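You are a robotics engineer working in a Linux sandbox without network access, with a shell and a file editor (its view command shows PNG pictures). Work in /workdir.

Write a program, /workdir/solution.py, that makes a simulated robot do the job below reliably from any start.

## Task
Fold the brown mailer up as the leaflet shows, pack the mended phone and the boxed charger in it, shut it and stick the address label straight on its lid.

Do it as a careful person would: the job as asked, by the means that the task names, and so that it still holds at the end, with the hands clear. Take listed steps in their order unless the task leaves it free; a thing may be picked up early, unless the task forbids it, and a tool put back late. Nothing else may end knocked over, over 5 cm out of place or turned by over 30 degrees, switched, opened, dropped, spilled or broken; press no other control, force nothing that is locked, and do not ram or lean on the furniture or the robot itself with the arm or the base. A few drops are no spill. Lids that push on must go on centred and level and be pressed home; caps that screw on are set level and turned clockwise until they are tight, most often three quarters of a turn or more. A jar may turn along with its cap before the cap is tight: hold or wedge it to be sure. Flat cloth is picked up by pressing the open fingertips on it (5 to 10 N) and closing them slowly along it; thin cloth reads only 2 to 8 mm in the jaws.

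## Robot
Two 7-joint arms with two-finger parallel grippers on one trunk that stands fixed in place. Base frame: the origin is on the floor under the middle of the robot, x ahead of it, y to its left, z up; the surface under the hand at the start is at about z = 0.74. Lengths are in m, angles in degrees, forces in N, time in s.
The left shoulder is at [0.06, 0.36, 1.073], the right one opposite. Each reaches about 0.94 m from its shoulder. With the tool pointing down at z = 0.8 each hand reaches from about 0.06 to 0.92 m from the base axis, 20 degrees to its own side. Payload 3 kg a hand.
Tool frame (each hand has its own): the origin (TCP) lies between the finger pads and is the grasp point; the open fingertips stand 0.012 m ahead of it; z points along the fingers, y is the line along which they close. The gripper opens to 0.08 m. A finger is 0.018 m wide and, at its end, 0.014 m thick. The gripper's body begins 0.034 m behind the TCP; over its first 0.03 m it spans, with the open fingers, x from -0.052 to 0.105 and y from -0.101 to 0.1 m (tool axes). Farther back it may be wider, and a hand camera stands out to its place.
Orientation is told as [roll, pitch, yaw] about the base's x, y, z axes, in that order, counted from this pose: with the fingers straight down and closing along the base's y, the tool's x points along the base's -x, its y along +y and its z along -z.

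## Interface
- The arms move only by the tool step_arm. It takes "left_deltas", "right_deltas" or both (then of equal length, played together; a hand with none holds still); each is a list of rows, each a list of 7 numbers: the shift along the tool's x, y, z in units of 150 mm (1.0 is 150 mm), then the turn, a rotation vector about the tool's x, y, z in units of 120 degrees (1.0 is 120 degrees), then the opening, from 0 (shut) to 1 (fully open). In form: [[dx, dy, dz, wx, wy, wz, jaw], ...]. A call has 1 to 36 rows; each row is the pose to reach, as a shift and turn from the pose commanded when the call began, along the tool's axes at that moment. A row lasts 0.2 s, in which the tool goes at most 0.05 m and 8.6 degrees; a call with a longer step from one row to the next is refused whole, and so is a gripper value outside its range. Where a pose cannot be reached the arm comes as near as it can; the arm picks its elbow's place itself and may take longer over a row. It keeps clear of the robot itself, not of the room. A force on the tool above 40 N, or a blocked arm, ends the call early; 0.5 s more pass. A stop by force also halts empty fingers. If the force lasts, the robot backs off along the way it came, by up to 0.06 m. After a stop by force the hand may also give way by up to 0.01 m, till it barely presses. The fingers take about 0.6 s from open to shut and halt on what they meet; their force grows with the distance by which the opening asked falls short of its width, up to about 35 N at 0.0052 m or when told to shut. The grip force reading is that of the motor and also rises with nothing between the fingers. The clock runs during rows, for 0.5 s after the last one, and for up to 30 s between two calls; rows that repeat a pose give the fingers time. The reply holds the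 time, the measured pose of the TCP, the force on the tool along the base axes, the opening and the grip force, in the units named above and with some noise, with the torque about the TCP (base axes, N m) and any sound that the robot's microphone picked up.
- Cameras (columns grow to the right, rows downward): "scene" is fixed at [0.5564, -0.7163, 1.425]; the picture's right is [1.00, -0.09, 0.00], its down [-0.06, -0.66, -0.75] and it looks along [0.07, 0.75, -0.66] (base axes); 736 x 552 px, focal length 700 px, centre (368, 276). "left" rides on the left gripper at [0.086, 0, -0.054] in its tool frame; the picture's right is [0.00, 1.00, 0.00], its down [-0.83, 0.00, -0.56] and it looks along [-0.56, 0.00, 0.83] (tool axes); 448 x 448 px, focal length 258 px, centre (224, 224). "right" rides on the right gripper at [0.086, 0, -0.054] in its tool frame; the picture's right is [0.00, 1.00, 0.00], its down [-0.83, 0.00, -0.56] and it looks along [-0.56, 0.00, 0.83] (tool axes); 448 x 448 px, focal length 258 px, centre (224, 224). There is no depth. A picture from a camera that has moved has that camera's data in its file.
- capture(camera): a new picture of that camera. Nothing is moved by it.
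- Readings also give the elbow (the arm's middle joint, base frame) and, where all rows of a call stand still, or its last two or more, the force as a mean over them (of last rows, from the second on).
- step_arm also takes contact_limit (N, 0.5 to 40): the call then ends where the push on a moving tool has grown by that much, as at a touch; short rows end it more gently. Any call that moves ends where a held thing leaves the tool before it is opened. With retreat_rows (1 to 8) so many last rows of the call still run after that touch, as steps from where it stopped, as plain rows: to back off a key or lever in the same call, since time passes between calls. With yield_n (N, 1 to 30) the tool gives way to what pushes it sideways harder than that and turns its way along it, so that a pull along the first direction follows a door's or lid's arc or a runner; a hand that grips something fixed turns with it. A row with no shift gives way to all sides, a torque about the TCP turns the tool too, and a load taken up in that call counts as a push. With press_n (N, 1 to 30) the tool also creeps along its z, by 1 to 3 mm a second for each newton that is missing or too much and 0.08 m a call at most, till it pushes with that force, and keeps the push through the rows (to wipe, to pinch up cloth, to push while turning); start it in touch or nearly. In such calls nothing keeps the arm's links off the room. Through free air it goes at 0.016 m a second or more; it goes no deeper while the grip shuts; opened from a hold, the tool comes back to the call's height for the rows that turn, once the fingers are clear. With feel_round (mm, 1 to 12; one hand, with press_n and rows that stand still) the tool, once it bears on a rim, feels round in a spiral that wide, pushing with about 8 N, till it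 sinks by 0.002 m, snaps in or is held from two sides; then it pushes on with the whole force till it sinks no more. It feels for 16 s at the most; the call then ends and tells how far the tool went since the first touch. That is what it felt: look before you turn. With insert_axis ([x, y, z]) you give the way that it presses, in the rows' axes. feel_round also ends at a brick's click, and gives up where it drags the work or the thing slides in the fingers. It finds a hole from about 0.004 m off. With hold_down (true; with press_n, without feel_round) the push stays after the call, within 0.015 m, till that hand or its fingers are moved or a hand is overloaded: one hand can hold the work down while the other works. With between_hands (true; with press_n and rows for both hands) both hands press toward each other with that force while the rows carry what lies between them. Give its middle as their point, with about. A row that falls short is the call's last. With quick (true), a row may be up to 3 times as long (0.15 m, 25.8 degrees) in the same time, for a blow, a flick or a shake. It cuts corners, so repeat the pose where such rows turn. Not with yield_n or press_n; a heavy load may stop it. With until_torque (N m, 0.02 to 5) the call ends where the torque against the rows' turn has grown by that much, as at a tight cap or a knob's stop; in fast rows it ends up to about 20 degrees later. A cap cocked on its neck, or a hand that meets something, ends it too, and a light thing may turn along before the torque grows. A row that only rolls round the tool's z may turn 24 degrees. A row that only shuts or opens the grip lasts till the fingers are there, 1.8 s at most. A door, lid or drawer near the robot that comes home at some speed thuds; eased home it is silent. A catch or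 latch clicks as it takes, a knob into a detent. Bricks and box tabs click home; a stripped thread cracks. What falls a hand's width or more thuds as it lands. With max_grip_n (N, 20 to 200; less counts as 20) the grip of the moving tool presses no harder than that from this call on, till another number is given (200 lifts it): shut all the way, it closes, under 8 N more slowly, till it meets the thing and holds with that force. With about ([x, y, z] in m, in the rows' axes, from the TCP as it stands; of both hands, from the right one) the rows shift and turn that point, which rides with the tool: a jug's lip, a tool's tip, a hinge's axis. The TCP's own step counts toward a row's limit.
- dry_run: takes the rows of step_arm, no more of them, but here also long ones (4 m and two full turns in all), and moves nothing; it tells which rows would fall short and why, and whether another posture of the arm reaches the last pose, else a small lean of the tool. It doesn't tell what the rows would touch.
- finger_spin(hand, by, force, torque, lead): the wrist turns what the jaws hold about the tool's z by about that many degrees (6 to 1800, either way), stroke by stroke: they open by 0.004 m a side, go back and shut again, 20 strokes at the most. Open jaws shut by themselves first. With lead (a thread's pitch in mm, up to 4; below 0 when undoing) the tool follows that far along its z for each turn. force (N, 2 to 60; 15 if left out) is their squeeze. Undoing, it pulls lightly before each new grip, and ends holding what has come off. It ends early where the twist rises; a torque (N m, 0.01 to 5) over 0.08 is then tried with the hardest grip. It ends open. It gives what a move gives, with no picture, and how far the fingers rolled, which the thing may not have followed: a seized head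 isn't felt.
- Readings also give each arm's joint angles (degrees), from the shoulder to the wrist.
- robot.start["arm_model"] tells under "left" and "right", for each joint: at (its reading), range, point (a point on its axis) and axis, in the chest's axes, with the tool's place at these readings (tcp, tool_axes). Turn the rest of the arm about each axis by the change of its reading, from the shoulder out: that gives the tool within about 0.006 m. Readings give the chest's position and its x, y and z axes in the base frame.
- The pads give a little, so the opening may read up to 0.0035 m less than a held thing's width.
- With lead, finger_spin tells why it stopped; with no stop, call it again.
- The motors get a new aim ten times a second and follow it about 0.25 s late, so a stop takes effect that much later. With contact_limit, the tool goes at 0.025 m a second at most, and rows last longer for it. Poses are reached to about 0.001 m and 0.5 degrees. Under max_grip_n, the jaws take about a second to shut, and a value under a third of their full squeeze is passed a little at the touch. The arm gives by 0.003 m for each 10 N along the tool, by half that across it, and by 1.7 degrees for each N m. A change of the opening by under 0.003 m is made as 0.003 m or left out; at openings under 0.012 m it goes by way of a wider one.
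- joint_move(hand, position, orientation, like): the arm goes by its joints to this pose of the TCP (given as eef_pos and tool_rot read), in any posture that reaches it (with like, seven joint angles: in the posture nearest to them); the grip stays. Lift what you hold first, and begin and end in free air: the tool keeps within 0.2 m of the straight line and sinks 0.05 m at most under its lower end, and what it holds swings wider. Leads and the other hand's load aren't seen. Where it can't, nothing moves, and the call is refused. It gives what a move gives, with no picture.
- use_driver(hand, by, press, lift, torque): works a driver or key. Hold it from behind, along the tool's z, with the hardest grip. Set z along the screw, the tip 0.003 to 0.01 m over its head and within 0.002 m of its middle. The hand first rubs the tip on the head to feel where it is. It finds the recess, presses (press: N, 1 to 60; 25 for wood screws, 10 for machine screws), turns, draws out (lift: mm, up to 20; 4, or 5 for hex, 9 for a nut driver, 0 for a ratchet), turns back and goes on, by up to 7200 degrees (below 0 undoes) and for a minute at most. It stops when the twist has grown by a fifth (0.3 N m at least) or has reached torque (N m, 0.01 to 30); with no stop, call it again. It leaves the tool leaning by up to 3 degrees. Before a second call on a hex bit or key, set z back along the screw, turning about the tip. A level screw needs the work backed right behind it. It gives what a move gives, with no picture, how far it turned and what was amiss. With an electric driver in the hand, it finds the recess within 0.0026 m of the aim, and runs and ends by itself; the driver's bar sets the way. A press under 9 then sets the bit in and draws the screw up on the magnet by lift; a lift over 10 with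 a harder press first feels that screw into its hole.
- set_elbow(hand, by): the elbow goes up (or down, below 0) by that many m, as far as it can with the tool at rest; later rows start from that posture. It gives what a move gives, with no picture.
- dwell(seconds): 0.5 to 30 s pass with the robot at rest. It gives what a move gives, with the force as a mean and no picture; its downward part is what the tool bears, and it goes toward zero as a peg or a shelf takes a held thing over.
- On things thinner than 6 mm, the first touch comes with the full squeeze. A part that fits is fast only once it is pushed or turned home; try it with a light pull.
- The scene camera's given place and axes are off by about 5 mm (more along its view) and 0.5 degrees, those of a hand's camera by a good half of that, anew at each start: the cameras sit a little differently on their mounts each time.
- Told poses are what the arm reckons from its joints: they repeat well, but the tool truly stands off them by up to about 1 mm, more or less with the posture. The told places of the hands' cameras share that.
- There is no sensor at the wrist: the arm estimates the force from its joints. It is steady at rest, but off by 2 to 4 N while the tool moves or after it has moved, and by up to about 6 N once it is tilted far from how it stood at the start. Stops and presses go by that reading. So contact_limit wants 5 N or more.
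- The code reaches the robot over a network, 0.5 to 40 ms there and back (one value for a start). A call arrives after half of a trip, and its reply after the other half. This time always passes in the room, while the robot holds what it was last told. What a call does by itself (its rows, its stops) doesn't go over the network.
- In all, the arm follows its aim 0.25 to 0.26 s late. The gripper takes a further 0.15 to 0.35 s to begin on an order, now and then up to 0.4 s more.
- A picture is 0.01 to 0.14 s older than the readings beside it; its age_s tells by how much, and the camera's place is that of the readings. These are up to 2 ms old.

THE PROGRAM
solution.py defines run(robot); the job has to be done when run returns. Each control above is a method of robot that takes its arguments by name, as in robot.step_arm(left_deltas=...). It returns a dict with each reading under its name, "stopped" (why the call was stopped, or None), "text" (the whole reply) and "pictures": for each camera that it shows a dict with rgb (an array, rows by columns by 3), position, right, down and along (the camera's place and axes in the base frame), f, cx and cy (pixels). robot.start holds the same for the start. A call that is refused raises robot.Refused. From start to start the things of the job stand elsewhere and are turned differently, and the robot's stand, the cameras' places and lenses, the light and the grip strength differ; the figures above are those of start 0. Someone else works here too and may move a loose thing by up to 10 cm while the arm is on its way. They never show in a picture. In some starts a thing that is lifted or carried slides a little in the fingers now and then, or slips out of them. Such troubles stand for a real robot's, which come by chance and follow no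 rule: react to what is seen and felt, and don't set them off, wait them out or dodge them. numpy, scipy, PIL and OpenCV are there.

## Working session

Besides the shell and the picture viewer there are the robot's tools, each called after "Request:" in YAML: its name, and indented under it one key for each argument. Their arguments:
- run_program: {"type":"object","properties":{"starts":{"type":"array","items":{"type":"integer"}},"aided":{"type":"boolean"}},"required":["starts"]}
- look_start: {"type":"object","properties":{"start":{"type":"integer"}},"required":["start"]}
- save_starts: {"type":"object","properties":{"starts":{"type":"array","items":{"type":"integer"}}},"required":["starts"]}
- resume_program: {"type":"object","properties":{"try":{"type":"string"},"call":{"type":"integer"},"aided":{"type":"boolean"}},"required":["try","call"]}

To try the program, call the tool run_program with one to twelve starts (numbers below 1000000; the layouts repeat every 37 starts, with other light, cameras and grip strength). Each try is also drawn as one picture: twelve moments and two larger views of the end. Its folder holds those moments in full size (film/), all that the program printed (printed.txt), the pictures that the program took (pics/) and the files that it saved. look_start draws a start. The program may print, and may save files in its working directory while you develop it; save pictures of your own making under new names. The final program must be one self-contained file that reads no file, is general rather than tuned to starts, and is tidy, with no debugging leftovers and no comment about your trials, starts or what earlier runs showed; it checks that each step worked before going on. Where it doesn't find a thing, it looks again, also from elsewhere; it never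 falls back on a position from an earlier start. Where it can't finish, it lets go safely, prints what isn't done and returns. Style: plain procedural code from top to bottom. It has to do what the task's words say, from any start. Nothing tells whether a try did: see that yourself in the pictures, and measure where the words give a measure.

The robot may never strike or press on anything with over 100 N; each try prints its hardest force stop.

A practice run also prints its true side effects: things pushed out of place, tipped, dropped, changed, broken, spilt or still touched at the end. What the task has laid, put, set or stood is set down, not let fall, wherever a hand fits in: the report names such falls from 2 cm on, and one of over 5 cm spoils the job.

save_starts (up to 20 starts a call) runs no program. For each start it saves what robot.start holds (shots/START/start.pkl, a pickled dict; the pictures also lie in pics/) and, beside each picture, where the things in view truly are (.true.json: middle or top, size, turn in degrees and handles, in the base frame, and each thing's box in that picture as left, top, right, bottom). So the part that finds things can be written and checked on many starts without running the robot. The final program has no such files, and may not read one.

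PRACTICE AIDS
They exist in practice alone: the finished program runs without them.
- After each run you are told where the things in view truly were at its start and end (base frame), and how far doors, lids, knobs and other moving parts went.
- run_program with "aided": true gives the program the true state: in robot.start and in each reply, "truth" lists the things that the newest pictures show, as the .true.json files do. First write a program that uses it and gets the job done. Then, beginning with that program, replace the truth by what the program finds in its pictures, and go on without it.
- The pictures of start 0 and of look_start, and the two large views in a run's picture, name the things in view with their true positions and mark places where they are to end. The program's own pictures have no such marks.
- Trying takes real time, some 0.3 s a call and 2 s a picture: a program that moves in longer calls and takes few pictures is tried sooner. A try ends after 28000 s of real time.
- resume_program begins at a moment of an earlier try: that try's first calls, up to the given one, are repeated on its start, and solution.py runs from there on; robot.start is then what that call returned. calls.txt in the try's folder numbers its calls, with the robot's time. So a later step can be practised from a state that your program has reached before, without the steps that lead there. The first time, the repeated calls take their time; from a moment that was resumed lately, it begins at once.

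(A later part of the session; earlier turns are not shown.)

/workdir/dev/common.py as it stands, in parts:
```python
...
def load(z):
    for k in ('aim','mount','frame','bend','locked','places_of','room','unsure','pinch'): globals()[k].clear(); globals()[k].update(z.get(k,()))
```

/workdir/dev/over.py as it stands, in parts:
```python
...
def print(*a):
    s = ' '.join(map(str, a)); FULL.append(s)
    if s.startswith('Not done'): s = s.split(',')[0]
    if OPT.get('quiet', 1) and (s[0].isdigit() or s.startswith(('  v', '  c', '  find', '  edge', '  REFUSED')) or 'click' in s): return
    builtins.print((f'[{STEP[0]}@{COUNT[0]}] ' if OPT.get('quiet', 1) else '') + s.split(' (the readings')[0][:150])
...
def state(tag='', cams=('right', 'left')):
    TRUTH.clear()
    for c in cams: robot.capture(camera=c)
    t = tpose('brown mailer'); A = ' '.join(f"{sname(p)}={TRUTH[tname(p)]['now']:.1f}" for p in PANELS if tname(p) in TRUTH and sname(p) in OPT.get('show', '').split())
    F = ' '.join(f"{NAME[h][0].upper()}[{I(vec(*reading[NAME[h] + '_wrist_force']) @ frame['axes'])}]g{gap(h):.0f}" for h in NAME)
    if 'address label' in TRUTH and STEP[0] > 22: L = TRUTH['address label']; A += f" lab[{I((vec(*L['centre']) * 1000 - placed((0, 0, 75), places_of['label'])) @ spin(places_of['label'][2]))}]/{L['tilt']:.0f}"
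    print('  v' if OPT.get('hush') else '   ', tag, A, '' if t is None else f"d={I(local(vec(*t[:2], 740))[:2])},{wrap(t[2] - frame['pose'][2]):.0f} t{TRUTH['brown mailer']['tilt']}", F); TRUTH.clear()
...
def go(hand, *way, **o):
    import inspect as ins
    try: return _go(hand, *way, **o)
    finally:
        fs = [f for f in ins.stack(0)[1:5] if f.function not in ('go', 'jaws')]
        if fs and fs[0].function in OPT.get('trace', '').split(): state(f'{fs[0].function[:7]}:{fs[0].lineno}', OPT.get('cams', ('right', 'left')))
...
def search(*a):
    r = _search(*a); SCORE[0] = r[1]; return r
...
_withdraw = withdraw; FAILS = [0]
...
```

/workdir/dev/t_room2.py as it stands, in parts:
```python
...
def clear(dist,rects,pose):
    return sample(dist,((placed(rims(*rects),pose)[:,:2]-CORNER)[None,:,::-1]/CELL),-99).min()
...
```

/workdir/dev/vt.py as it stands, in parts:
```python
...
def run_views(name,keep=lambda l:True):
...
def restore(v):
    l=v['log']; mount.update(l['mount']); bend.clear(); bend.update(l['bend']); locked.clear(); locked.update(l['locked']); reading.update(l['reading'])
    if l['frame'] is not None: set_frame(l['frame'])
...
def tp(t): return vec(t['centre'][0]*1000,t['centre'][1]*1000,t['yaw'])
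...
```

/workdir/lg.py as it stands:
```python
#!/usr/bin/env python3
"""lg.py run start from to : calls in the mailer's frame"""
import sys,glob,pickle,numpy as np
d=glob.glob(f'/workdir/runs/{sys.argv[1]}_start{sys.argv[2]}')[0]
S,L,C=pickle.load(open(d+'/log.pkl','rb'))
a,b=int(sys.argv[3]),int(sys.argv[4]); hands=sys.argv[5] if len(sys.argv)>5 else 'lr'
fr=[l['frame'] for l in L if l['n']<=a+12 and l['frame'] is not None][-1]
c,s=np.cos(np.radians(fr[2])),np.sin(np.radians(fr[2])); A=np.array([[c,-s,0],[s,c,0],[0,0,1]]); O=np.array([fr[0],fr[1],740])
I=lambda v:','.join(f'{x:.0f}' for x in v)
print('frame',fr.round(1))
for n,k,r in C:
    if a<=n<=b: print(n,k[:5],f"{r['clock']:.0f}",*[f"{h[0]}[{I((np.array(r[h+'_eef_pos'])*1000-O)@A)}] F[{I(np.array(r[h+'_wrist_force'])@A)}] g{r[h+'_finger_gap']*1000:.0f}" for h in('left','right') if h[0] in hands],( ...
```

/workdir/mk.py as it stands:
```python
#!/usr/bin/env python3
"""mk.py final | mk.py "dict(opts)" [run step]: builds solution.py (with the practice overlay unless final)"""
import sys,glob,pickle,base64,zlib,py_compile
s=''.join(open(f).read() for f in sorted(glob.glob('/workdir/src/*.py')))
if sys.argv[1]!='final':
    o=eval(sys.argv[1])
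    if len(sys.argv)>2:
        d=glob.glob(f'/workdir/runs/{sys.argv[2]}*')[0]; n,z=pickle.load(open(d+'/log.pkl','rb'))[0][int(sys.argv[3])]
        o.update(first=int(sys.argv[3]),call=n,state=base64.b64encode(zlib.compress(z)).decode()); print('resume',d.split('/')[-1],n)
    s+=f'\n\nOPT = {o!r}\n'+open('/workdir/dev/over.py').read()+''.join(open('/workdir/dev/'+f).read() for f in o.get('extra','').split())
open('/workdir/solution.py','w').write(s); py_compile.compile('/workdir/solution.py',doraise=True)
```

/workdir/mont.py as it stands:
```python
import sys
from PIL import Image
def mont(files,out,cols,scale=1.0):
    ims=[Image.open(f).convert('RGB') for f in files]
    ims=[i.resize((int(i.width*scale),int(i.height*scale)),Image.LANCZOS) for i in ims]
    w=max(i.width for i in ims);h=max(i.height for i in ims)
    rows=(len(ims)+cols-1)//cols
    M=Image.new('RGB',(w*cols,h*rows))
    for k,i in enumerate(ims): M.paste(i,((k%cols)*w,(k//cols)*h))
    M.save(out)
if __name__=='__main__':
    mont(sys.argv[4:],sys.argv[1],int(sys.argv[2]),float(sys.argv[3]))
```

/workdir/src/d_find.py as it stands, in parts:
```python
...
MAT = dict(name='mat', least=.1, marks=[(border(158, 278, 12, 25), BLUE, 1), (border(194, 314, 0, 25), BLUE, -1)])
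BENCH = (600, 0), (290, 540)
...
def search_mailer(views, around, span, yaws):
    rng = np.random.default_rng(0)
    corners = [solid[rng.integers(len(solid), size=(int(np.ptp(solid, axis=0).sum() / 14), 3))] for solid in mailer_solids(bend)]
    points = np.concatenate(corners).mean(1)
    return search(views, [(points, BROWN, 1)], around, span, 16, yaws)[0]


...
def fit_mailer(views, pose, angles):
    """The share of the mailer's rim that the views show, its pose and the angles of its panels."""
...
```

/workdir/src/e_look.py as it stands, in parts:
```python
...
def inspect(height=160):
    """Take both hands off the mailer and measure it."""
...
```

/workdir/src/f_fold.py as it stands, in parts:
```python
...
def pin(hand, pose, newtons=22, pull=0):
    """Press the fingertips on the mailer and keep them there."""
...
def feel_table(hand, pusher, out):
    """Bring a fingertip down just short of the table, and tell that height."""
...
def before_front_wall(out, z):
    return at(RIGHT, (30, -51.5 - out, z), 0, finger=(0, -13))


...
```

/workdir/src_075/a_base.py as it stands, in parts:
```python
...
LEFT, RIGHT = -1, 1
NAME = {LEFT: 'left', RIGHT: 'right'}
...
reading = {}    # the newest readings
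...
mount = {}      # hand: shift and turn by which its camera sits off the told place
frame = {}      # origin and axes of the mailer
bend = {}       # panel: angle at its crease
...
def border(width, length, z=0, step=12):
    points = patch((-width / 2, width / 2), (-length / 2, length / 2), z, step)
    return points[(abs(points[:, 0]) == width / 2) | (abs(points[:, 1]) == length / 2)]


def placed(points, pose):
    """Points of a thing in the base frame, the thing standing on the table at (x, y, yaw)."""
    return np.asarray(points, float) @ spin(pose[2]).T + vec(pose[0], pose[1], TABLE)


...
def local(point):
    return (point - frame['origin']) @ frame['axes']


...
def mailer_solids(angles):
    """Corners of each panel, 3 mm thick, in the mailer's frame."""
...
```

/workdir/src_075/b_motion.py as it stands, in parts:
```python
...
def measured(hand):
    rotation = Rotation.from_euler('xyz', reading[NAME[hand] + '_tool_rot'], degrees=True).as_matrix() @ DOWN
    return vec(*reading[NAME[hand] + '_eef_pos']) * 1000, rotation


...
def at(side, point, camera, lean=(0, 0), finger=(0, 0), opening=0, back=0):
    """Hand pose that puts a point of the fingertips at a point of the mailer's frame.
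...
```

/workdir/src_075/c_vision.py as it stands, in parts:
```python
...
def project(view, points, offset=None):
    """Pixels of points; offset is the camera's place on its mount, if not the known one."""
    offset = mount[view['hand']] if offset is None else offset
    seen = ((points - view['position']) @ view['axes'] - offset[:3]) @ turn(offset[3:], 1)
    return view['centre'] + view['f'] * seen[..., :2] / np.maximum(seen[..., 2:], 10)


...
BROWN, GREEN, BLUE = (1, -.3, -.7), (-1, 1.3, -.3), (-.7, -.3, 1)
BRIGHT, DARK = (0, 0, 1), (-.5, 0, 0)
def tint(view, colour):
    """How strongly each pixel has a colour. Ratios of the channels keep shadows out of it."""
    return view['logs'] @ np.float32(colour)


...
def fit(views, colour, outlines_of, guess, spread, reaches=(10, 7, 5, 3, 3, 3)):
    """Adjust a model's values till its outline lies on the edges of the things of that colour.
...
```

```bash
cd /workdir && ./lg.py 077 80 292 301 r; ./lg.py 077 91 300 330 r | head -16; ./lg.py 077 79 119 122 l; ./lg.py 077 96 460 472; python3 - <<'EOF'
import glob,os
fs=sorted(glob.glob('/workdir/runs/077_start80/film/*')); print([os.path.basename(f) for f in fs])
EOF
```

```text
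frame [643.   -1.3 262.3]
293 joint 548 r[142,-13,292] F[-1,-2,-2] g80 
294 step_ 551 r[142,-13,292] F[-0,-1,-1] g80 
295 step_ 554 r[142,-13,292] F[-0,-1,-1] g80 stopped in row 14 (left hand):
296 step_ 556 r[142,-13,292] F[-0,-1,-1] g80 
298 joint 558 r[229,-31,160] F[-1,-2,0] g80 
299 step_ 560 r[228,-30,23] F[-1,-3,4] g0 
300 step_ 562 r[229,-30,22] F[-1,0,2] g0 stopped in row 5 (right hand):
301 step_ 565 r[230,-30,67] F[-1,-1,-2] g0 
frame [516.7 -20.2 -90.1]
300 step_ 538 r[133,-30,149] F[2,-0,1] g0 
301 joint 540 r[141,-12,292] F[-1,2,-1] g0 
302 step_ 541 r[140,-11,292] F[-0,2,-1] g80 
305 joint 543 r[140,-11,292] F[0,1,-1] g80 
306 step_ 545 r[140,-11,292] F[-0,1,-1] g80 
307 step_ 548 r[140,-11,292] F[-0,1,-1] g80 stopped in row 13 (left hand):
308 step_ 550 r[140,-12,292] F[-0,1,-1] g80 
310 joint 551 r[214,-31,160] F[0,0,-0] g80 
311 step_ 553 r[213,-31,23] F[-2,0,0] g0 
312 step_ 557 r[214,-31,15] F[-1,-2,2] g0 stopped in row 13 (right hand)
313 step_ 557 r[213,-31,18] F[-0,-1,1] g0 
314 step_ 559 r[173,-31,19] F[0,1,1] g0 
315 step_ 560 r[171,-31,15] F[-1,-1,0] g0 
316 step_ 561 r[166,-30,15] F[9,-3,1] g0 
317 step_ 564 r[131,-32,72] F[3,-0,3] g0 
frame [496.6  20.  270.6]
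119 step_ 215 l[-33,56,17] F[-3,-1,22] g80 
120 step_ 216 l[-33,56,17] F[-3,-1,23] g80 
121 step_ 216 l[-33,56,17] F[-3,-1,23] g80 
122 step_ 219 l[-33,57,17] F[-2,-1,4] g80 stopped in row 8 (left hand): 
frame [624.4 -29.9 277.3]
460 step_ 861 l[-143,5,292] F[1,-1,0] g80 r[134,-25,75] F[2,1,2] g80 stopped in row 16 (right hand)
461 step_ 862 l[-142,4,292] F[1,-1,0] g80 r[133,-25,74] F[5,-3,23] g79 
463 joint 864 l[-136,-12,160] F[-0,2,-1] g80 r[133,-25,74] F[5,-2,23] g79 
464 step_ 866 l[-135,-12,95] F[1,0,-0] g80 r[133,-25,74] F[5,-3,22] g79 
465 step_ 870 l[-66,-12,84] F[-2,-1,-2] g80 r[133,-25,73] F[5,-2,23] g79 
466 step_ 873 l[-80,-12,53] F[-3,-1,0] g25 r[135,-24,73] F[4,-0,22] g79 
467 step_ 877 l[-86,-12,43] F[0,-1,7] g11 r[135,-24,73] F[5,0,22] g79 
468 step_ 879 l[-86,-13,44] F[3,-2,-2] g14 r[134,-24,72] F[4,0,22] g79 
469 step_ 879 l[-87,-12,36] F[2,-3,6] g12 r[134,-24,72] F[3,0,21] g80 
470 step_ 882 l[-87,-12,30] F[1,-3,12] g12 r[134,-24,72] F[3,1,21] g79 
471 step_ 884 l[-87,-11,29] F[-0,-3,20] g12 r[134,-24,72] F[4,1,21] g79 
472 step_ 885 l[-89,-11,29] F[-1,-2,0] g9 r[134,-23,73] F[2,1,4] g80 stopped in row 1 (right hand):
['00_0s.png', '01_44s.png', '02_67s.png', '03_103s.png', '04_139s.png', '05_188s.png', '06_238s.png', '07_298s.png', '08_372s.png', '09_518s.png', '10_640s.png', '11_724s.png']
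```

```bash
cd /workdir && ./lg.py 077 79 112 122 | cut -c1-120;  ./lg.py 077 79 226 232 | cut -c1-120; echo; ./lg.py 077 80 181 185 | cut -c1-120; cat /tmp/bash_jobs.1000/4f90b2d875e2/stdout | tail -3
```

```text
frame [496.6  20.  270.6]
112 step_ 202 l[-33,55,24] F[-1,-1,1] g80 r[139,-15,291] F[0,-1,0] g80 
113 step_ 206 l[-33,56,17] F[-0,-1,1] g80 r[139,-15,291] F[0,-1,0] g80 stopped in row 14 (left hand):
114 step_ 207 l[-33,56,17] F[-3,-1,22] g80 r[139,-15,291] F[1,-1,0] g80 
116 joint 209 l[-33,56,17] F[-2,-0,22] g80 r[29,-132,161] F[-1,-0,-0] g80 
117 step_ 211 l[-33,56,17] F[-3,-1,23] g80 r[30,-132,20] F[0,0,0] g0 
118 step_ 214 l[-33,56,17] F[-3,-1,23] g80 r[30,-131,12] F[-0,0,-1] g0 stopped in row 14 (right hand)
119 step_ 215 l[-33,56,17] F[-3,-1,22] g80 r[30,-131,16] F[-1,-0,-1] g0 
120 step_ 216 l[-33,56,17] F[-3,-1,23] g80 r[30,-130,16] F[-1,-1,-1] g0 
121 step_ 216 l[-33,56,17] F[-3,-1,23] g80 r[30,-129,13] F[-0,-1,-1] g0 
122 step_ 219 l[-33,57,17] F[-2,-1,4] g80 r[30,-121,13] F[-1,-0,-1] g0 stopped in row 8 (left hand): 
frame [508.1  20.5 273.5]
226 step_ 365 l[-34,55,17] F[-3,0,22] g80 r[29,-132,12] F[-1,-1,-0] g0 stopped in row 13 (right hand)
227 step_ 365 l[-34,55,17] F[-3,0,22] g80 r[29,-131,16] F[-0,-0,-0] g0 
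228 step_ 366 l[-34,55,17] F[-3,0,23] g80 r[29,-130,16] F[0,-1,-0] g0 
229 step_ 367 l[-34,55,17] F[-3,0,22] g80 r[29,-128,13] F[1,-0,-0] g0 
230 step_ 369 l[-34,56,17] F[-3,3,21] g80 r[29,-121,13] F[4,-14,3] g0 
231 step_ 372 l[-34,57,17] F[-3,4,20] g80 r[30,-94,61] F[7,-13,12] g0 
232 step_ 373 l[-34,57,17] F[-3,3,22] g80 r[29,-134,26] F[1,-1,1] g0 

frame [595.1  10.6 254.7]
182 joint 340 l[-41,121,17] F[1,-2,19] g80 r[30,-132,160] F[-0,-1,-0] g80 
183 step_ 343 l[-41,121,17] F[-1,-4,20] g80 r[30,-132,22] F[-0,-1,1] g0 
184 step_ 348 l[-41,121,17] F[-1,-2,19] g80 r[30,-28,47] F[3,-9,4] g0 
185 step_ 351 l[-42,122,18] F[-0,-0,2] g80 r[28,-21,38] F[-1,-2,6] g0 stopped in row 13 (left hand):
55
PHONE  n 55 wrong [] true low [('102', np.float64(0.23)), ('91', np.float64(0.25)), ('56', np.float64(0.26)), ('35', np.float64(0.26)), ('93', np.float64(0.26))] med 0.33 false high [('26', np.float64(0.19), 580, 514), ('34', np.float64(0.18), 626, 514), ('108', np.float64(0.17), 626, 520)] min ratio 1.78
CHARGER  n 55 wrong ['11', '48'] true low [('48', np.float64(0.32)), ('11', np.float64(0.43)), ('89', np.float64(0.46)), ('15', np.float64(0.5)), ('75', np.float64(0.54))] med 0.63 false high [('56', np.float64(0.4), 548, 476), ('93', np.float64(0.39), 546, 476), ('102', np.float64(0.38), 512, 528)] min ratio 1.01
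```

```bash
cd /workdir && cat > dev/t_stops.py <<'EOF'
import glob,pickle,numpy as np,sys
for d in sorted(glob.glob('/workdir/runs/0[67][0-9]_start*')):
    if d.split('/')[-1]<'066': continue
    try: S,L,C=pickle.load(open(d+'/log.pkl','rb'))
    except Exception: continue
    out=[]
    for i,(n,k,r) in enumerate(C):
        s=r['stopped'] or ''
        if 'passed its limit' in s:
            st=max(q for q in S if S[q][0]<n); out.append(f"{st}{'L' if 'left hand' in s else 'R'}r{s.split('row ')[1].split()[0] if 'row ' in s else '-'}")
    if out: print(d.split('/')[-1].replace('_start','_'),*out,end=' | ')
EOF
python3 dev/t_stops.py
```

```text
066_1 9Rr3 | 066_19 5Rr10 6Lr14 | 066_33 5Lr4 | 066_34 5Lr4 5Lr4 5Lr4 5Lr4 | 066_5 10Rr3 | 067_10 6Rr34 6Rr19 6Rr17 | 067_19 5Rr10 | 067_2 5Rr10 | 067_4 6Rr29 6Rr22 6Rr14 6Rr14 6Rr12 6Rr18 | 068_13 12Rr1 | 068_14 1Lr6 1Lr6 | 068_15 12Rr1 22Lr8 | 068_17 12Rr1 | 068_23 12Rr1 | 069_14 12Rr1 | 069_31 5Lr2 | 069_36 5Lr2 | 076_43 6Lr10 | 076_44 6Lr12 | 076_56 5Rr12 | 076_62 23Rr1 | 077_102 2Rr11 23Rr2 | 077_79 5Lr8 5Lr8 5Lr8 5Lr8 | 077_80 6Lr13 | 077_96 6Lr10 15Rr1 | 
```

```bash
cd /workdir && cat > dev/x_kink.py <<'EOF'

def kink_front_wall():
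    for trial, (x, y, newtons) in enumerate(((38, 55, 22),)):
        pin(LEFT, at(LEFT, (x, y, 3), 0, (22, 0), (9, 0), 80), newtons, 10)
        floor = feel_table(RIGHT, before_front_wall, 67)
        go(RIGHT, before_front_wall(66, floor + 3), step=12)
        go(RIGHT, before_front_wall(64, floor), step=2)
        for out in (58, 56, 55, 54, 53, 52, 51):
            go(RIGHT, before_front_wall(out, floor), step=1.5); state(f'{out} z{local(measured(LEFT)[0])[2]:.1f} y{local(measured(LEFT)[0])[1]:.1f}', ('right', 'left'))
EOF
./mk.py "dict(strict=1,last=5,extra='x_kink.py',show='fwa bwa li')" 077_start79 5; cat /tmp/bash_jobs.1000/4f90b2d875e2/stdout | tail -n +4 | sed 's/np.float64//g'; cat runs/07[67]*/full.txt | grep -h "find ch" | awk '{print $3}' | sort -n | head -12 | tr '\n' ' ';  cat runs/07[67]*/full.txt | grep -h "find ph" | awk '{print $3}' | sort -n | head -12 | tr '\n' ' '; cat runs/07[67]*/full.txt | grep -h "find la" | awk '{print $3}' | sort -n | head -12 | tr '\n' ' '
```

```text
resume 077_start79 110
CHARGER  n 55 wrong ['11', '48'] true low [('48', (0.32)), ('11', (0.43)), ('89', (0.46)), ('15', (0.5)), ('75', (0.54))] med 0.63 false high [('56', (0.4), 548, 476), ('93', (0.39), 546, 476), ('102', (0.38), 512, 528)] min ratio 1.01
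0.54 0.54 0.56 0.56 0.57 0.58 0.58 0.60 0.60 0.60 0.60 0.61 0.22 0.22 0.23 0.24 0.26 0.26 0.26 0.26 0.26 0.28 0.28 0.28 0.67 0.69 0.71 0.71 0.72 0.73 0.74 0.74 0.74 0.75 0.75 0.75 
```

Request:
resume_program:
  try: "077_start79"
  call: 110
  aided: true

```text
start 79: the program ran to its end; ended at 213 s after 14 calls; force stops 1, the hardest at 40 N; side effects: parcel is still touched; parcel back is still touched; picture: runs/078_start79/film.png
truly, at the start (base frame, m): brown mailer middle [0.569, -0.129, 0.741], turned -129.0 degrees; mended phone middle [0.561, 0.184, 0.748], turned 136.0 degrees; brown mailer inside top [0.573, -0.132, 0.743], turned -129.0 degrees; boxed charger middle [0.758, 0.176, 0.749], turned -27.0 degrees; address label middle [0.497, -0.406, 0.815], turned -84.0 degrees; brown mailer left front ear middle [0.576, 0.006, 0.741], turned to -0.0 degrees (shut 90.0, open 0.0); brown mailer left inner wall middle [0.684, 0.014, 0.741], turned to -0.0 degrees (shut 90.0, open 0.0); brown mailer left wall top middle [0.665, -0.01, 0.741], turned to -0.0 degrees (shut 90.0, open 0.0); brown mailer left outer wall middle [0.644, -0.036, 0.741], turned to -0.0 degrees (shut 90.0, open 0.0); label feeder middle [0.542, -0.401, 0.777], turned -84.0 degrees; earpiece middle [0.535, 0.32, 0.754], turned -90.0 degrees; keypad middle [0.615, 0.32, 0.756], turned -90.0 degrees; brown mailer right lid wing middle [0.631, -0.308, 0.741], turned to 0.0 degrees (shut 90.0, open 0.0); brown mailer front wall middle [0.507, -0.079, 0.741], turned to 0.0 degrees (shut 90.0, open 0.0); brown mailer right back ear middle [0.562, -0.265, 0.741], turned to 0.0 degrees (shut 90.0, open 0.0); display module middle [0.46, 0.32, 0.754],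 turned 90.0 degrees
truly, at the end (base frame, m): brown mailer middle [0.496, 0.021, 0.741], turned -89.0 degrees; brown mailer inside top [0.5, 0.021, 0.743], turned -89.0 degrees; boxed charger middle [0.758, 0.176, 0.749], turned -27.0 degrees; address label middle [0.497, -0.406, 0.815], turned -84.0 degrees; brown mailer back wall middle [0.577, 0.022, 0.741], turned to -0.0 degrees (shut 90.0, open 0.0); brown mailer left back ear middle [0.574, 0.11, 0.764], turned to 87.7 degrees (shut 90.0, open 0.0); brown mailer front wall middle [0.416, 0.021, 0.742], turned to 0.0 degrees (shut 90.0, open 0.0); brown mailer right front ear middle [0.418, -0.089, 0.742], turned to 1.2 degrees (shut 90.0, open 0.0); brown mailer left outer wall middle [0.495, 0.141, 0.742], turned to 0.0 degrees (shut 90.0, open 0.0); brown mailer lid middle [0.656, 0.023, 0.742], turned to 0.0 degrees (shut 90.0, open 0.0); brown mailer right back ear middle [0.576, -0.066, 0.764], turned to 87.9 degrees (shut 90.0, open 0.0); brown mailer left lid wing middle [0.655, 0.123, 0.742], turned to 1.3 degrees (shut 90.0, open 0.0); brown mailer left front ear middle [0.416, 0.131, 0.742], turned to 1.4 degrees (shut 90.0, open 0.0); brown mailer right outer wall middle [0.497, -0.099, 0.742], turned to 0.0 degrees (shut 90.0, open 0.0); brown mailer right lid wing middle [0.657, -0.078, 0.742], turned to 1.3 degrees (shut 90.0, open 0.0); brown mailer right wall top middle [0.497, -0.131, 0.742], turned to 0.7 degrees (shut 90.0, open 0.0)
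truly, parts that move: brown mailer left front ear turns from 90 (shut) to 0 (open) degrees: -0 at the start, -0 to 1.4 on the way, 1.4 at the end; brown mailer left inner wall turns from 90 (shut) to 0 (open) degrees: -0 at the start, -0 to -0 on the way, 0 at the end; brown mailer left wall top turns from 90 (shut) to 0 (open) degrees: -0 at the start, -0 to 0.5 on the way, 0.5 at the end; brown mailer left outer wall turns from 90 (shut) to 0 (open) degrees: -0 at the start, -0.1 to 0.1 on the way, 0 at the end; brown mailer right lid wing turns from 90 (shut) to 0 (open) degrees: 0 at the start, 0 to 1.4 on the way, 1.3 at the end; brown mailer front wall turns from 90 (shut) to 0 (open) degrees: 0 at the start, 0 to 0 on the way, 0 at the end; brown mailer right back ear turns from 90 (shut) to 0 (open) degrees: 0 at the start, 0 to 172 on the way, 87.9 at the end; brown mailer lid turns from 90 (shut) to 0 (open) degrees: -0 at the start, -0 to -0 on the way, 0 at the end
[5@118]   STOP@118 l tcp[-34,55,17] F[-0,0,2] q[-38,73,61,118,-78,35,-22]
[5@118]   STOP@118 r tcp[30,-132,12] F[-1,0,-1] q[-11,45,50,135,-72,35,6]
[5@121] Could not lift the front wall: stopped in row 12 (right hand): the force on the tool passed its limit at 40 N
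[5@122]    T lbea=88 rbea=88
[5@124] Not done: lift the front wall
[5@124] real 287 s
```

```bash
cat /tmp/bash_jobs.1000/4f90b2d875e2/stdout | tail -n +5 | sed 's/np.float64//g'
```

```text
LABEL  n 55 wrong [] true low [('44', (0.8)), ('26', (0.82)), ('25', (0.82)), ('75', (0.83)), ('48', (0.83))] med 0.90 false high [('35', (0.69), 442, -308), ('99', (0.69), 308, -206), ('4', (0.67), 432, -316)] min ratio 1.20
MAT  n 55 wrong [] true low [('22', (0.13)), ('96', (0.13)), ('43', (0.13)), ('33', (0.13)), ('56', (0.13))] med 0.15 false high [('18', (0.08), 744, -486), ('19', (0.08), 404, -400), ('93', (0.08), 408, -398)] min ratio 1.64
```

```bash
cd /workdir && cat > dev/x_kink.py <<'EOF'

def kink_front_wall():
    out = {}
    V = dict(base=(38, 55, 22, 22, 0, 6), lean27=(38, 55, 27, 22, 0, 6), y48=(38, 48, 22, 22, 0, 6), n17=(38, 55, 22, 17, 0, 6), rlean=(38, 55, 22, 22, 3, 6))
    for rep in range(5):
        for name, (x, y, lean, newtons, rl, bite) in V.items():
            def pusher(o, z): return at(RIGHT, (30, -51.5 - o, z), 0, (rl, 0), finger=(0, -13))
            stage = 'pin'
            try:
                pin(LEFT, at(LEFT, (x, y, 3), 0, (lean, 0), (9, 0), 80), newtons, 10)
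                stage = 'feel'; floor = feel_table(RIGHT, pusher, 67)
                stage = 'bite'
                go(RIGHT, pusher(66, floor + 3), step=12); go(RIGHT, pusher(64, floor), step=2); go(RIGHT, pusher(58 - bite, floor), step=1.5)
                r = f"{np.linalg.norm(reading['left_wrist_force']):.0f}/{np.linalg.norm(reading['right_wrist_force']):.0f}"
                go(RIGHT, pusher(66, floor), pusher(66, 20), step=4)
            except Trouble as t:
                r = stage + ':' + str(t)[8:32]; _withdraw()
            out.setdefault(name, []).append(r); inspect()
    for k, v in out.items(): builtins.print(k, v)
    builtins.print(frame['pose'])
_print = print
def print(*a):
    if 'STOP' not in str(a[0]): _print(*a)
EOF
./mk.py "dict(last=5,hush=1,extra='x_kink.py')" 077_start79 5
```

```text
resume 077_start79 110
```

Request:
resume_program:
  try: "077_start79"
  call: 110

```text
start 79: the program ran to its end; ended at 990 s after 527 calls; force stops 5, the hardest at 40 N; side effects: none; picture: runs/079_start79/film.png
truly, at the start (base frame, m): brown mailer middle [0.569, -0.129, 0.741], turned -129.0 degrees; mended phone middle [0.561, 0.184, 0.748], turned 136.0 degrees; brown mailer inside top [0.573, -0.132, 0.743], turned -129.0 degrees; boxed charger middle [0.758, 0.176, 0.749], turned -27.0 degrees; address label middle [0.497, -0.406, 0.815], turned -84.0 degrees; brown mailer left front ear middle [0.576, 0.006, 0.741], turned to -0.0 degrees (shut 90.0, open 0.0); brown mailer left inner wall middle [0.684, 0.014, 0.741], turned to -0.0 degrees (shut 90.0, open 0.0); brown mailer left wall top middle [0.665, -0.01, 0.741], turned to -0.0 degrees (shut 90.0, open 0.0); brown mailer left outer wall middle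 [0.644, -0.036, 0.741], turned to -0.0 degrees (shut 90.0, open 0.0); label feeder middle [0.542, -0.401, 0.777], turned -84.0 degrees; earpiece middle [0.535, 0.32, 0.754], turned -90.0 degrees; keypad middle [0.615, 0.32, 0.756], turned -90.0 degrees; brown mailer right lid wing middle [0.631, -0.308, 0.741], turned to 0.0 degrees (shut 90.0, open 0.0); brown mailer front wall middle [0.507, -0.079, 0.741], turned to 0.0 degrees (shut 90.0, open 0.0); brown mailer right back ear middle [0.562, -0.265, 0.741], turned to 0.0 degrees (shut 90.0, open 0.0); display module middle [0.46, 0.32, 0.754], turned 90.0 degrees
truly, at the end (base frame, m): brown mailer middle [0.516, 0.025, 0.741], turned -82.0 degrees; mended phone middle [0.384, 0.242, 0.748], turned 180.0 degrees; brown mailer inside top [0.52, 0.026, 0.743], turned -82.0 degrees; boxed charger middle [0.758, 0.176, 0.749], turned -27.0 degrees; address label middle [0.497, -0.406, 0.815], turned -84.0 degrees; brown mailer left back ear middle [0.582, 0.124, 0.764], turned to 87.3 degrees (shut 90.0, open 0.0); brown mailer left wall top middle [0.494, 0.176, 0.742], turned to 0.1 degrees (shut 90.0, open 0.0); brown mailer left outer wall middle [0.499, 0.144, 0.742], turned to 0.7 degrees (shut 90.0, open 0.0); brown mailer right outer wall middle [0.533, -0.093, 0.742], turned to 0.1 degrees (shut 90.0, open 0.0); brown mailer left inner wall middle [0.49, 0.207, 0.743], turned to -0.1 degrees (shut 90.0, open 0.0); brown mailer right wall top middle [0.537, -0.125, 0.742], turned to 0.3 degrees (shut 90.0, open 0.0); brown mailer right back ear middle [0.607, -0.051, 0.764], turned to 87.4 degrees (shut 90.0, open 0.0); brown mailer right front ear middle [0.453, -0.094, 0.742], turned to 0.7 degrees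 (shut 90.0, open 0.0); brown mailer right inner wall middle [0.542, -0.156, 0.742], turned to -0.1 degrees (shut 90.0, open 0.0); brown mailer left front ear middle [0.422, 0.123, 0.742], turned to 1.4 degrees (shut 90.0, open 0.0); display module middle [0.46, 0.32, 0.754], turned 90.0 degrees
truly, parts that move: brown mailer left front ear turns from 90 (shut) to 0 (open) degrees: -0 at the start, -0 to 1.4 on the way, 1.4 at the end; brown mailer left inner wall turns from 90 (shut) to 0 (open) degrees: -0 at the start, -0.1 to -0 on the way, -0.1 at the end; brown mailer left wall top turns from 90 (shut) to 0 (open) degrees: -0 at the start, -0 to 0.5 on the way, 0.1 at the end; brown mailer left outer wall turns from 90 (shut) to 0 (open) degrees: -0 at the start, -0 to 0.9 on the way, 0.7 at the end; brown mailer right lid wing turns from 90 (shut) to 0 (open) degrees: 0 at the start, 0 to 0 on the way, 0 at the end; brown mailer front wall turns from 90 (shut) to 0 (open) degrees: 0 at the start, 0 to 0.1 on the way, 0.1 at the end; brown mailer right back ear turns from 90 (shut) to 0 (open) degrees: 0 at the start, 0 to 87.9 on the way, 87.4 at the end; brown mailer left back ear turns from 90 (shut) to 0 (open) degrees: 87.8 at the start, 87.3 to 87.8 on the way, 87.3 at the end
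base ['23/15', '21/14', 'bite:in row 8 (left hand): th', '22/15', '22/15']
lean27 ['21/14', '22/13', '22/13', 'bite:in row 8 (left hand): th', 'bite:in row 8 (left hand): th']
y48 ['22/14', '21/16', '22/16', '22/15', '22/13']
n17 ['16/14', '16/12', '18/14', 'bite:in row 8 (left hand): th', '18/14']
rlean ['22/15', 'feel:in row 12 (right hand): ', '21/13', '21/15', '23/14']
[516.2  25.1 278.1]
[6@637] Not done: fold the front wall
[6@637] real 1213 s
```

```bash
cd /workdir && ./lg.py 077 96 476 490 | cut -c1-130; grep -n "" runs/077_start96/full.txt | tail -12 | cut -c1-200; ls runs/077_start96/pics | tail -22 | grep png | tr '\n' ' '; P=runs/077_start96/pics; python3 mont.py view/a.png 3 0.8 $(ls $P/*scene.png | tail -2 | head -1) $(ls $P/*left.png | tail -7 | head -2)
```

```text
frame [624.4 -30.5 277.3]
476 step_ 888 l[-89,-11,29] F[1,-2,1] g9 r[133,-24,117] F[1,0,-1] g80 
477 step_ 889 l[-89,-11,29] F[1,-1,0] g9 r[132,-24,199] F[1,0,-2] g80 
478 step_ 890 l[-89,-11,30] F[-0,-1,2] g29 r[132,-23,199] F[2,0,-1] g80 
479 step_ 893 l[-89,-11,73] F[1,2,-2] g29 r[132,-23,199] F[2,0,-2] g80 
480 step_ 895 l[-89,-11,200] F[-0,-2,1] g29 r[132,-23,199] F[1,0,-2] g80 
481 step_ 896 l[-89,-10,240] F[0,0,-2] g29 r[132,-24,199] F[1,-0,-1] g80 
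482 step_ 897 l[-89,-11,239] F[0,1,-2] g29 r[131,-24,239] F[2,-1,-1] g80 
483 joint 899 l[-144,6,291] F[2,1,0] g29 r[131,-24,239] F[2,-1,-1] g80 
484 step_ 901 l[-143,5,293] F[3,-0,-1] g80 r[131,-24,239] F[2,-1,-0] g80 
485 joint 903 l[-143,5,292] F[3,-0,0] g80 r[132,-30,291] F[2,2,-1] g80 
488 joint 906 l[-342,9,382] F[2,-1,-1] g80 r[132,-30,292] F[2,1,-0] g80 
489 joint 908 l[-342,10,382] F[1,-1,-0] g80 r[272,-69,381] F[1,1,-2] g80 
56:  STOP@472 l tcp[-90,-11,29] F[-1,-2,0] q[-24,66,59,104,-70,56,74]
57:  STOP@472 r tcp[134,-23,73] F[2,1,4] q[-47,60,64,122,-97,43,72]
58:Could not lock the left side: stopped in row 1 (right hand): the force on the tool passed its limit at 40 N (the readings are from after the stop); the commanded pose is now the measured one
59:  v ERR[92.4 -1.5  1.3] LOST tilt89 lfea=89 lowa=53 lwto=30(9)
60:  v ERR[92.4 -1.5  1.3] LOST tilt89 lwto=30(9)
61:Could not lock the left side: the mailer is not seen
62:  v ERR[92.4 -1.5  1.3] LOST tilt89 lwto=30(9)
63:  v ERR[92.4 -1.5  1.3] LOST tilt89 lwto=30(9)
64:Could not lock the left side: the mailer is not seen
65:   T rowa=90 riwa=92 lwto=30 lfea=89 fwa=89
66:Not done: lock the left side, fold the left wing, fold the right wing, crease the tuck flap, pack the charger, pack the phone, stand the lid up, shut the lid, stick the label on, press the label do
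67:real 1062 s
533_left.png 534_right.png 537_left.png 538_right.png 543_left.png 544_right.png 547_left.png 548_right.png 549_scene.png 550_left.png 551_right.png 
```

View /workdir/view/a.png

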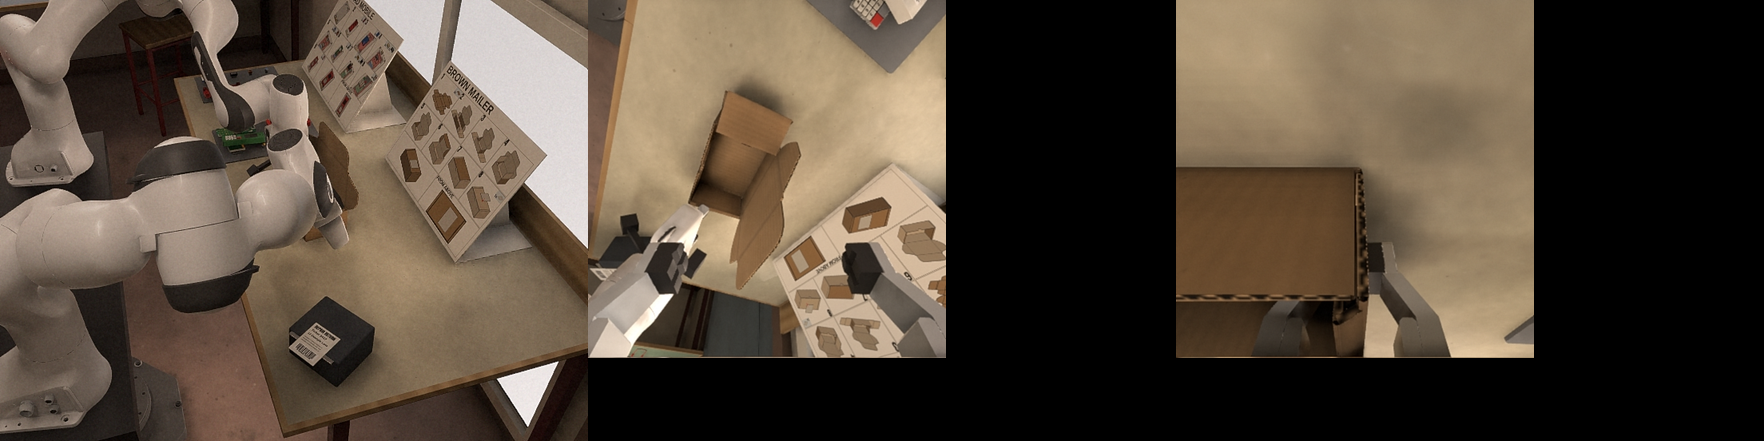

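```bash
cd /workdir && cat > dev/t_det3.py <<'EOF'
exec(open('/workdir/dev/t_det.py').read().split("if __name__")[0])
V=run_views('077_start96',lambda l:l['step']==0); print([(v['log']['n'],int(v['position'][0])) for v in V]); restore(V[-1])
alt=[(border(158, 278, 12, 25), BLUE, 1), (border(194, 314, 0, 25), BLUE, -1),(border(158, 278, 12, 25), DARK, 1), (border(194, 314, 0, 25), DARK, -1)]
for m in (MAT['marks'],alt[2:],alt): print(search(V[6:10],m,*BENCH,8,np.arange(0,360,15)))
V=run_views('077_start102',lambda l:l['step']==0); t=tp(V[0]['truth']['brown mailer'])
def cal(views,pose):
    def outlines(values):
        solids = [placed(solid, values) for solid in mailer_solids({})]
        return [[project(view, solid, values[3:9] if view['hand'] == LEFT else values[9:]) for solid in solids] for view in views]
    v,f=fit(views, BROWN, outlines, np.r_[pose, np.zeros(12)], [30, 30, 10] + [3, 3, 3, .35, .35, .35] * 2); return v[:3]-t,round(f,2)
bend.clear()
for k in range(4):
    mount.update({h:np.zeros(6) for h in NAME}); W=V[6*k:6*k+6]
    p=search_mailer(W[:2], (600, 0), (260, 360), np.arange(0, 360, 10)); p2=fit_mailer(W[:2],p,{})[1]; print(k,p-t,p2-t,cal(W,p2),cal(W,t))
print('flipped',cal(W,t+(-40,-57,180)),cal(W,t+(25,0,15)))
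EOF
python3 dev/t_det3.py
```

```text
[(3, 590), (4, 590), (6, 530), (8, 550), (10, 529), (12, 550), (15, 540), (16, 540), (19, 590), (20, 589)]
(array([610., 318., 270.]), np.float64(0.12790311314165592))
(array([608., 316.,  90.]), np.float64(0.19122817553579807))
(array([608., 316., 270.]), np.float64(0.31843253411352634))
0 [-7.  3.  0.] [-0.87 -0.93  0.44] (array([-1.58,  0.45, -0.09]), np.float64(0.86)) (array([-1.57,  0.45, -0.09]), np.float64(0.85))
1 [ 1.  -1.  -2.5] [-0.17 -0.88  0.37] (array([-1.75,  0.47, -0.08]), np.float64(0.85)) (array([-1.76,  0.47, -0.08]), np.float64(0.85))
2 [-7.  3.  0.] [-0.62 -0.88  0.42] (array([-1.67,  0.93, -0.08]), np.float64(0.84)) (array([-1.67,  0.93, -0.08]), np.float64(0.84))
3 [ 1.  -1.  -2.5] [-0.54 -0.6   0.4 ] (array([-1.64,  0.25, -0.01]), np.float64(0.81)) (array([-1.64,  0.24, -0.  ]), np.float64(0.82))
flipped (array([-50.98, -69.76, 181.84]), np.float64(0.11)) (array([14.63,  0.68,  9.82]), np.float64(0.08))
```

```bash
cd /workdir && cat > dev/x_dump.py <<'EOF'

RAW = []
_mv = make_view
def make_view(hand, picture):
    v = _mv(hand, picture); RAW.append((hand, dict(picture), v)); pickle.dump(RAW, open('raw.pkl', 'wb')); return v
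_fit = fit
def fit(*a):
    r = _fit(*a); builtins.print('fit', len(r[0]), r[0][:3], r[1]); return r
EOF
./mk.py "dict(last=0,strict=1,extra='x_dump.py')"
```

```text
(no output)
```

Request:
run_program:
  starts: [102]
  aided: true

```text
start 102: the program ran to its end; ended at 20 s after 15 calls; force stops 0; side effects: none; picture: runs/080_start102/film.png
truly, at the start (base frame, m): brown mailer middle [0.487, -0.043, 0.741], turned 145.0 degrees; mended phone middle [0.451, 0.185, 0.748], turned 45.0 degrees; brown mailer inside top [0.484, -0.046, 0.743], turned 145.0 degrees; boxed charger middle [0.723, 0.081, 0.749], turned -137.0 degrees; address label middle [0.436, -0.397, 0.815], turned -102.0 degrees; label feeder middle [0.48, -0.406, 0.777], turned -102.0 degrees; brown mailer front wall middle [0.533, 0.023, 0.741], turned to 0.0 degrees (shut 90.0, open 0.0); earpiece middle [0.535, 0.32, 0.754], turned -90.0 degrees; keypad middle [0.615, 0.32, 0.756], turned -90.0 degrees; brown mailer right front ear middle [0.443, 0.085, 0.741], turned to -0.0 degrees (shut 90.0, open 0.0); display module middle [0.46, 0.32, 0.754], turned 90.0 degrees; brown mailer left lid wing middle [0.476, -0.231, 0.741], turned to 0.0 degrees (shut 90.0, open 0.0); brown mailer left back ear middle [0.531, -0.171, 0.741], turned to 0.0 degrees (shut 90.0, open 0.0); brown mailer left inner wall middle [0.637, -0.149, 0.741], turned to -0.0 degrees (shut 90.0, open 0.0); brown mailer left front ear middle [0.622, -0.042, 0.741], turned to -0.0 degrees (shut 90.0, open 0.0); parts rest middle [0.56, 0.365, 0.746], turned -90.0 degrees
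truly, at the end (base frame, m): brown mailer middle [0.487, -0.043, 0.741], turned 145.0 degrees; mended phone middle [0.451, 0.185, 0.748], turned 45.0 degrees; brown mailer inside top [0.484, -0.046, 0.743], turned 145.0 degrees; boxed charger middle [0.723, 0.081, 0.749], turned -137.0 degrees; address label middle [0.436, -0.397, 0.815], turned -102.0 degrees; brown mailer right wall top middle [0.362, 0.045, 0.741], turned to -0.0 degrees (shut 90.0, open 0.0); brown mailer tuck flap middle [0.351, -0.234, 0.741], turned to -0.0 degrees (shut 90.0, open 0.0); brown mailer right inner wall middle [0.337, 0.063, 0.741], turned to -0.0 degrees (shut 90.0, open 0.0); brown mailer right outer wall middle [0.389, 0.027, 0.741], turned to -0.0 degrees (shut 90.0, open 0.0); brown mailer lid middle [0.395, -0.173, 0.741], turned to -0.0 degrees (shut 90.0, open 0.0); brown mailer right front ear middle [0.443, 0.085, 0.741], turned to -0.0 degrees (shut 90.0, open 0.0); brown mailer right back ear middle [0.351, -0.044, 0.741], turned to 0.0 degrees (shut 90.0, open 0.0); brown mailer left lid wing middle [0.476, -0.231, 0.741], turned to 0.0 degrees (shut 90.0, open 0.0); brown mailer right lid wing middle [0.312, -0.115, 0.741], turned to 0.0 degrees (shut 90.0, open 0.0); brown mailer back wall middle [0.44, -0.109, 0.741], turned to -0.0 degrees (shut 90.0, open 0.0); brown mailer left back ear middle [0.531, -0.171, 0.741], turned to 0.0 degrees (shut 90.0, open 0.0)
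truly, parts that move: brown mailer front wall turns from 90 (shut) to 0 (open) degrees: 0 at the start, 0 to 0 on the way, 0 at the end; brown mailer right front ear turns from 90 (shut) to 0 (open) degrees: -0 at the start, -0 to -0 on the way, -0 at the end; brown mailer left lid wing turns from 90 (shut) to 0 (open) degrees: 0 at the start, 0 to 0 on the way, 0 at the end; brown mailer left back ear turns from 90 (shut) to 0 (open) degrees: 0 at the start, 0 to 0 on the way, 0 at the end; brown mailer left inner wall turns from 90 (shut) to 0 (open) degrees: -0 at the start, -0 to -0 on the way, -0 at the end; brown mailer left front ear turns from 90 (shut) to 0 (open) degrees: -0 at the start, -0 to -0 on the way, -0 at the end; brown mailer left wall top turns from 90 (shut) to 0 (open) degrees: -0 at the start, -0 to -0 on the way, -0 at the end; brown mailer left outer wall turns from 90 (shut) to 0 (open) degrees: -0 at the start, -0 to -0 on the way, -0 at the end
fit 3 [379.8 -77.8 270. ] 0.12376237623762376
fit 15 [382.8 -78.7 269.9] 0.09659090909090909
[0@12] Could not find the things: the flat mailer is not seen
[0@13]    T 
[0@15] Not done: find the things
[0@15] real 26 s
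```

```bash
cd /workdir && cat > dev/t_det3.py <<'EOF'
exec(open('/workdir/dev/t_det.py').read().split("if __name__")[0])
R=pickle.load(open('/workdir/runs/080_start102/raw.pkl','rb')); V=run_views('080_start102')
for (h,p,v),w in list(zip(R,V))[:2]:
    print(np.asarray(p['rgb']).dtype,abs(np.int32(p['rgb'])-w['rgb']).mean(),abs(v['logs']-w['logs']).max(),(v['hidden']!=w['hidden']).mean(),v['position']-w['position'],v['f'],w['f'])
for W in ([r[2] for r in R[:2]],V[:2]):
    rng = np.random.default_rng(0)
    corners = [solid[rng.integers(len(solid), size=(int(np.ptp(solid, axis=0).sum() / 14), 3))] for solid in mailer_solids(bend)]
    points = np.concatenate(corners).mean(1)
    print(search(W, [(points, BROWN, 1)], (600, 0), (260, 360), 16, np.arange(0, 360, 10)), search(W, [(points, BROWN, 1)], (380,-78), (16,16), 16, np.arange(260, 290, 10)))
cv2.imwrite('view/a.png',np.hstack([np.hstack([r[1]['rgb'][...,::-1],cv2.cvtColor(np.uint8(np.clip((tint(r[2],BROWN)-np.percentile(tint(r[2],BROWN),35))*500,0,255)),cv2.COLOR_GRAY2BGR)]) for r in R[:2]])[::2,::2])
EOF
python3 dev/t_det3.py
```

```text
uint8 0.0 0.0 0.0 [0. 0. 0.] 258.3 258.3
uint8 0.0 0.0 0.0 [0. 0. 0.] 258.3 258.3
(array([380., -80., 270.]), np.float64(0.20601248741149902)) (array([380., -82., 270.]), np.float64(0.20616452395915985))
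(array([380., -80., 270.]), np.float64(0.20601248741149902)) (array([380., -82., 270.]), np.float64(0.20616452395915985))
```

View /workdir/view/a.png

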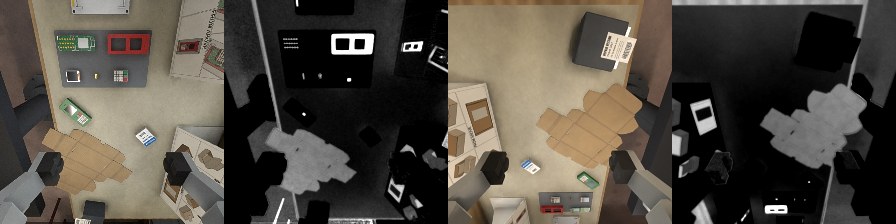

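```bash
cd /workdir && cat > dev/t_det3.py <<'EOF'
exec(open('/workdir/dev/t_det.py').read().split("if __name__")[0])
rng = np.random.default_rng(0)
corners = [solid[rng.integers(len(solid), size=(int(np.ptp(solid, axis=0).sum() / 14), 3))] for solid in mailer_solids(bend)]
points = np.concatenate(corners).mean(1)
for name in ('077_start102','080_start102'):
  V=run_views(name,lambda l:l['step']==0)
  for k in range(len(V)//6 if name<'08' else 1):
    W=V[6*k:6*k+2]
    print(name,k,W[0]['position'],V[6*k+2]['log']['frame'],search(W, [(points, BROWN, 1)], (487,-43), (16,16), 16, np.arange(130, 170, 10)), search(W, [(points, BROWN, 1)], (380,-78), (16,16), 16, np.arange(260, 290, 10)))
    if k==3: break
EOF
python3 dev/t_det3.py | sed 's/np.float64//g; s/array//g'; ls runs/077_start102/pics/*.png | head -12 | xargs -n1 basename | tr '\n' ' '; ls runs/077_start102/pics/*.png | wc -l; python3 -c "
import pickle; L=pickle.load(open('/workdir/runs/077_start102/log.pkl','rb'))[1]; print(len(L),[(l['n'],l['cam']) for l in L[:8]])"
```

```text
077_start102 0 [ 589.7  385.9 1191.3] [382.11 -80.05 270.48] (([475., -39., 140.]), (0.20951497554779053)) (([380., -82., 270.]), (0.20639918744564056))
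077_start102 1 [ 590.9  385.9 1191.5] [382.07 -80.08 270.52] (([487., -51., 145.]), (0.20970436930656433)) (([380., -78., 270.]), (0.20627866685390472))
077_start102 2 [ 590.4  386.5 1191.2] [362.19 -79.71 274.19] (([475. , -35. , 142.5]), (0.21239043772220612)) (([368., -82., 275.]), (0.20618519186973572))
077_start102 3 [ 590.   385.9 1191.4] [486.4  -43.77 145.42] (([487., -51., 145.]), (0.20914563536643982)) (([380., -82., 270.]), (0.20579160749912262))
080_start102 0 [ 589.9  385.7 1191.8] [379.78 -77.79 269.96] (([487., -51., 145.]), (0.20962436497211456)) (([380., -82., 270.]), (0.20616452395915985))
000_left.png 000_right.png 000_scene.png 004_left.png 005_right.png 007_left.png 010_left.png 012_right.png 015_right.png 021_left.png 022_right.png 025_left.png 135
132 [(3, 'left'), (4, 'right'), (6, 'left'), (8, 'left'), (10, 'right'), (12, 'right'), (17, 'left'), (18, 'right')]
```

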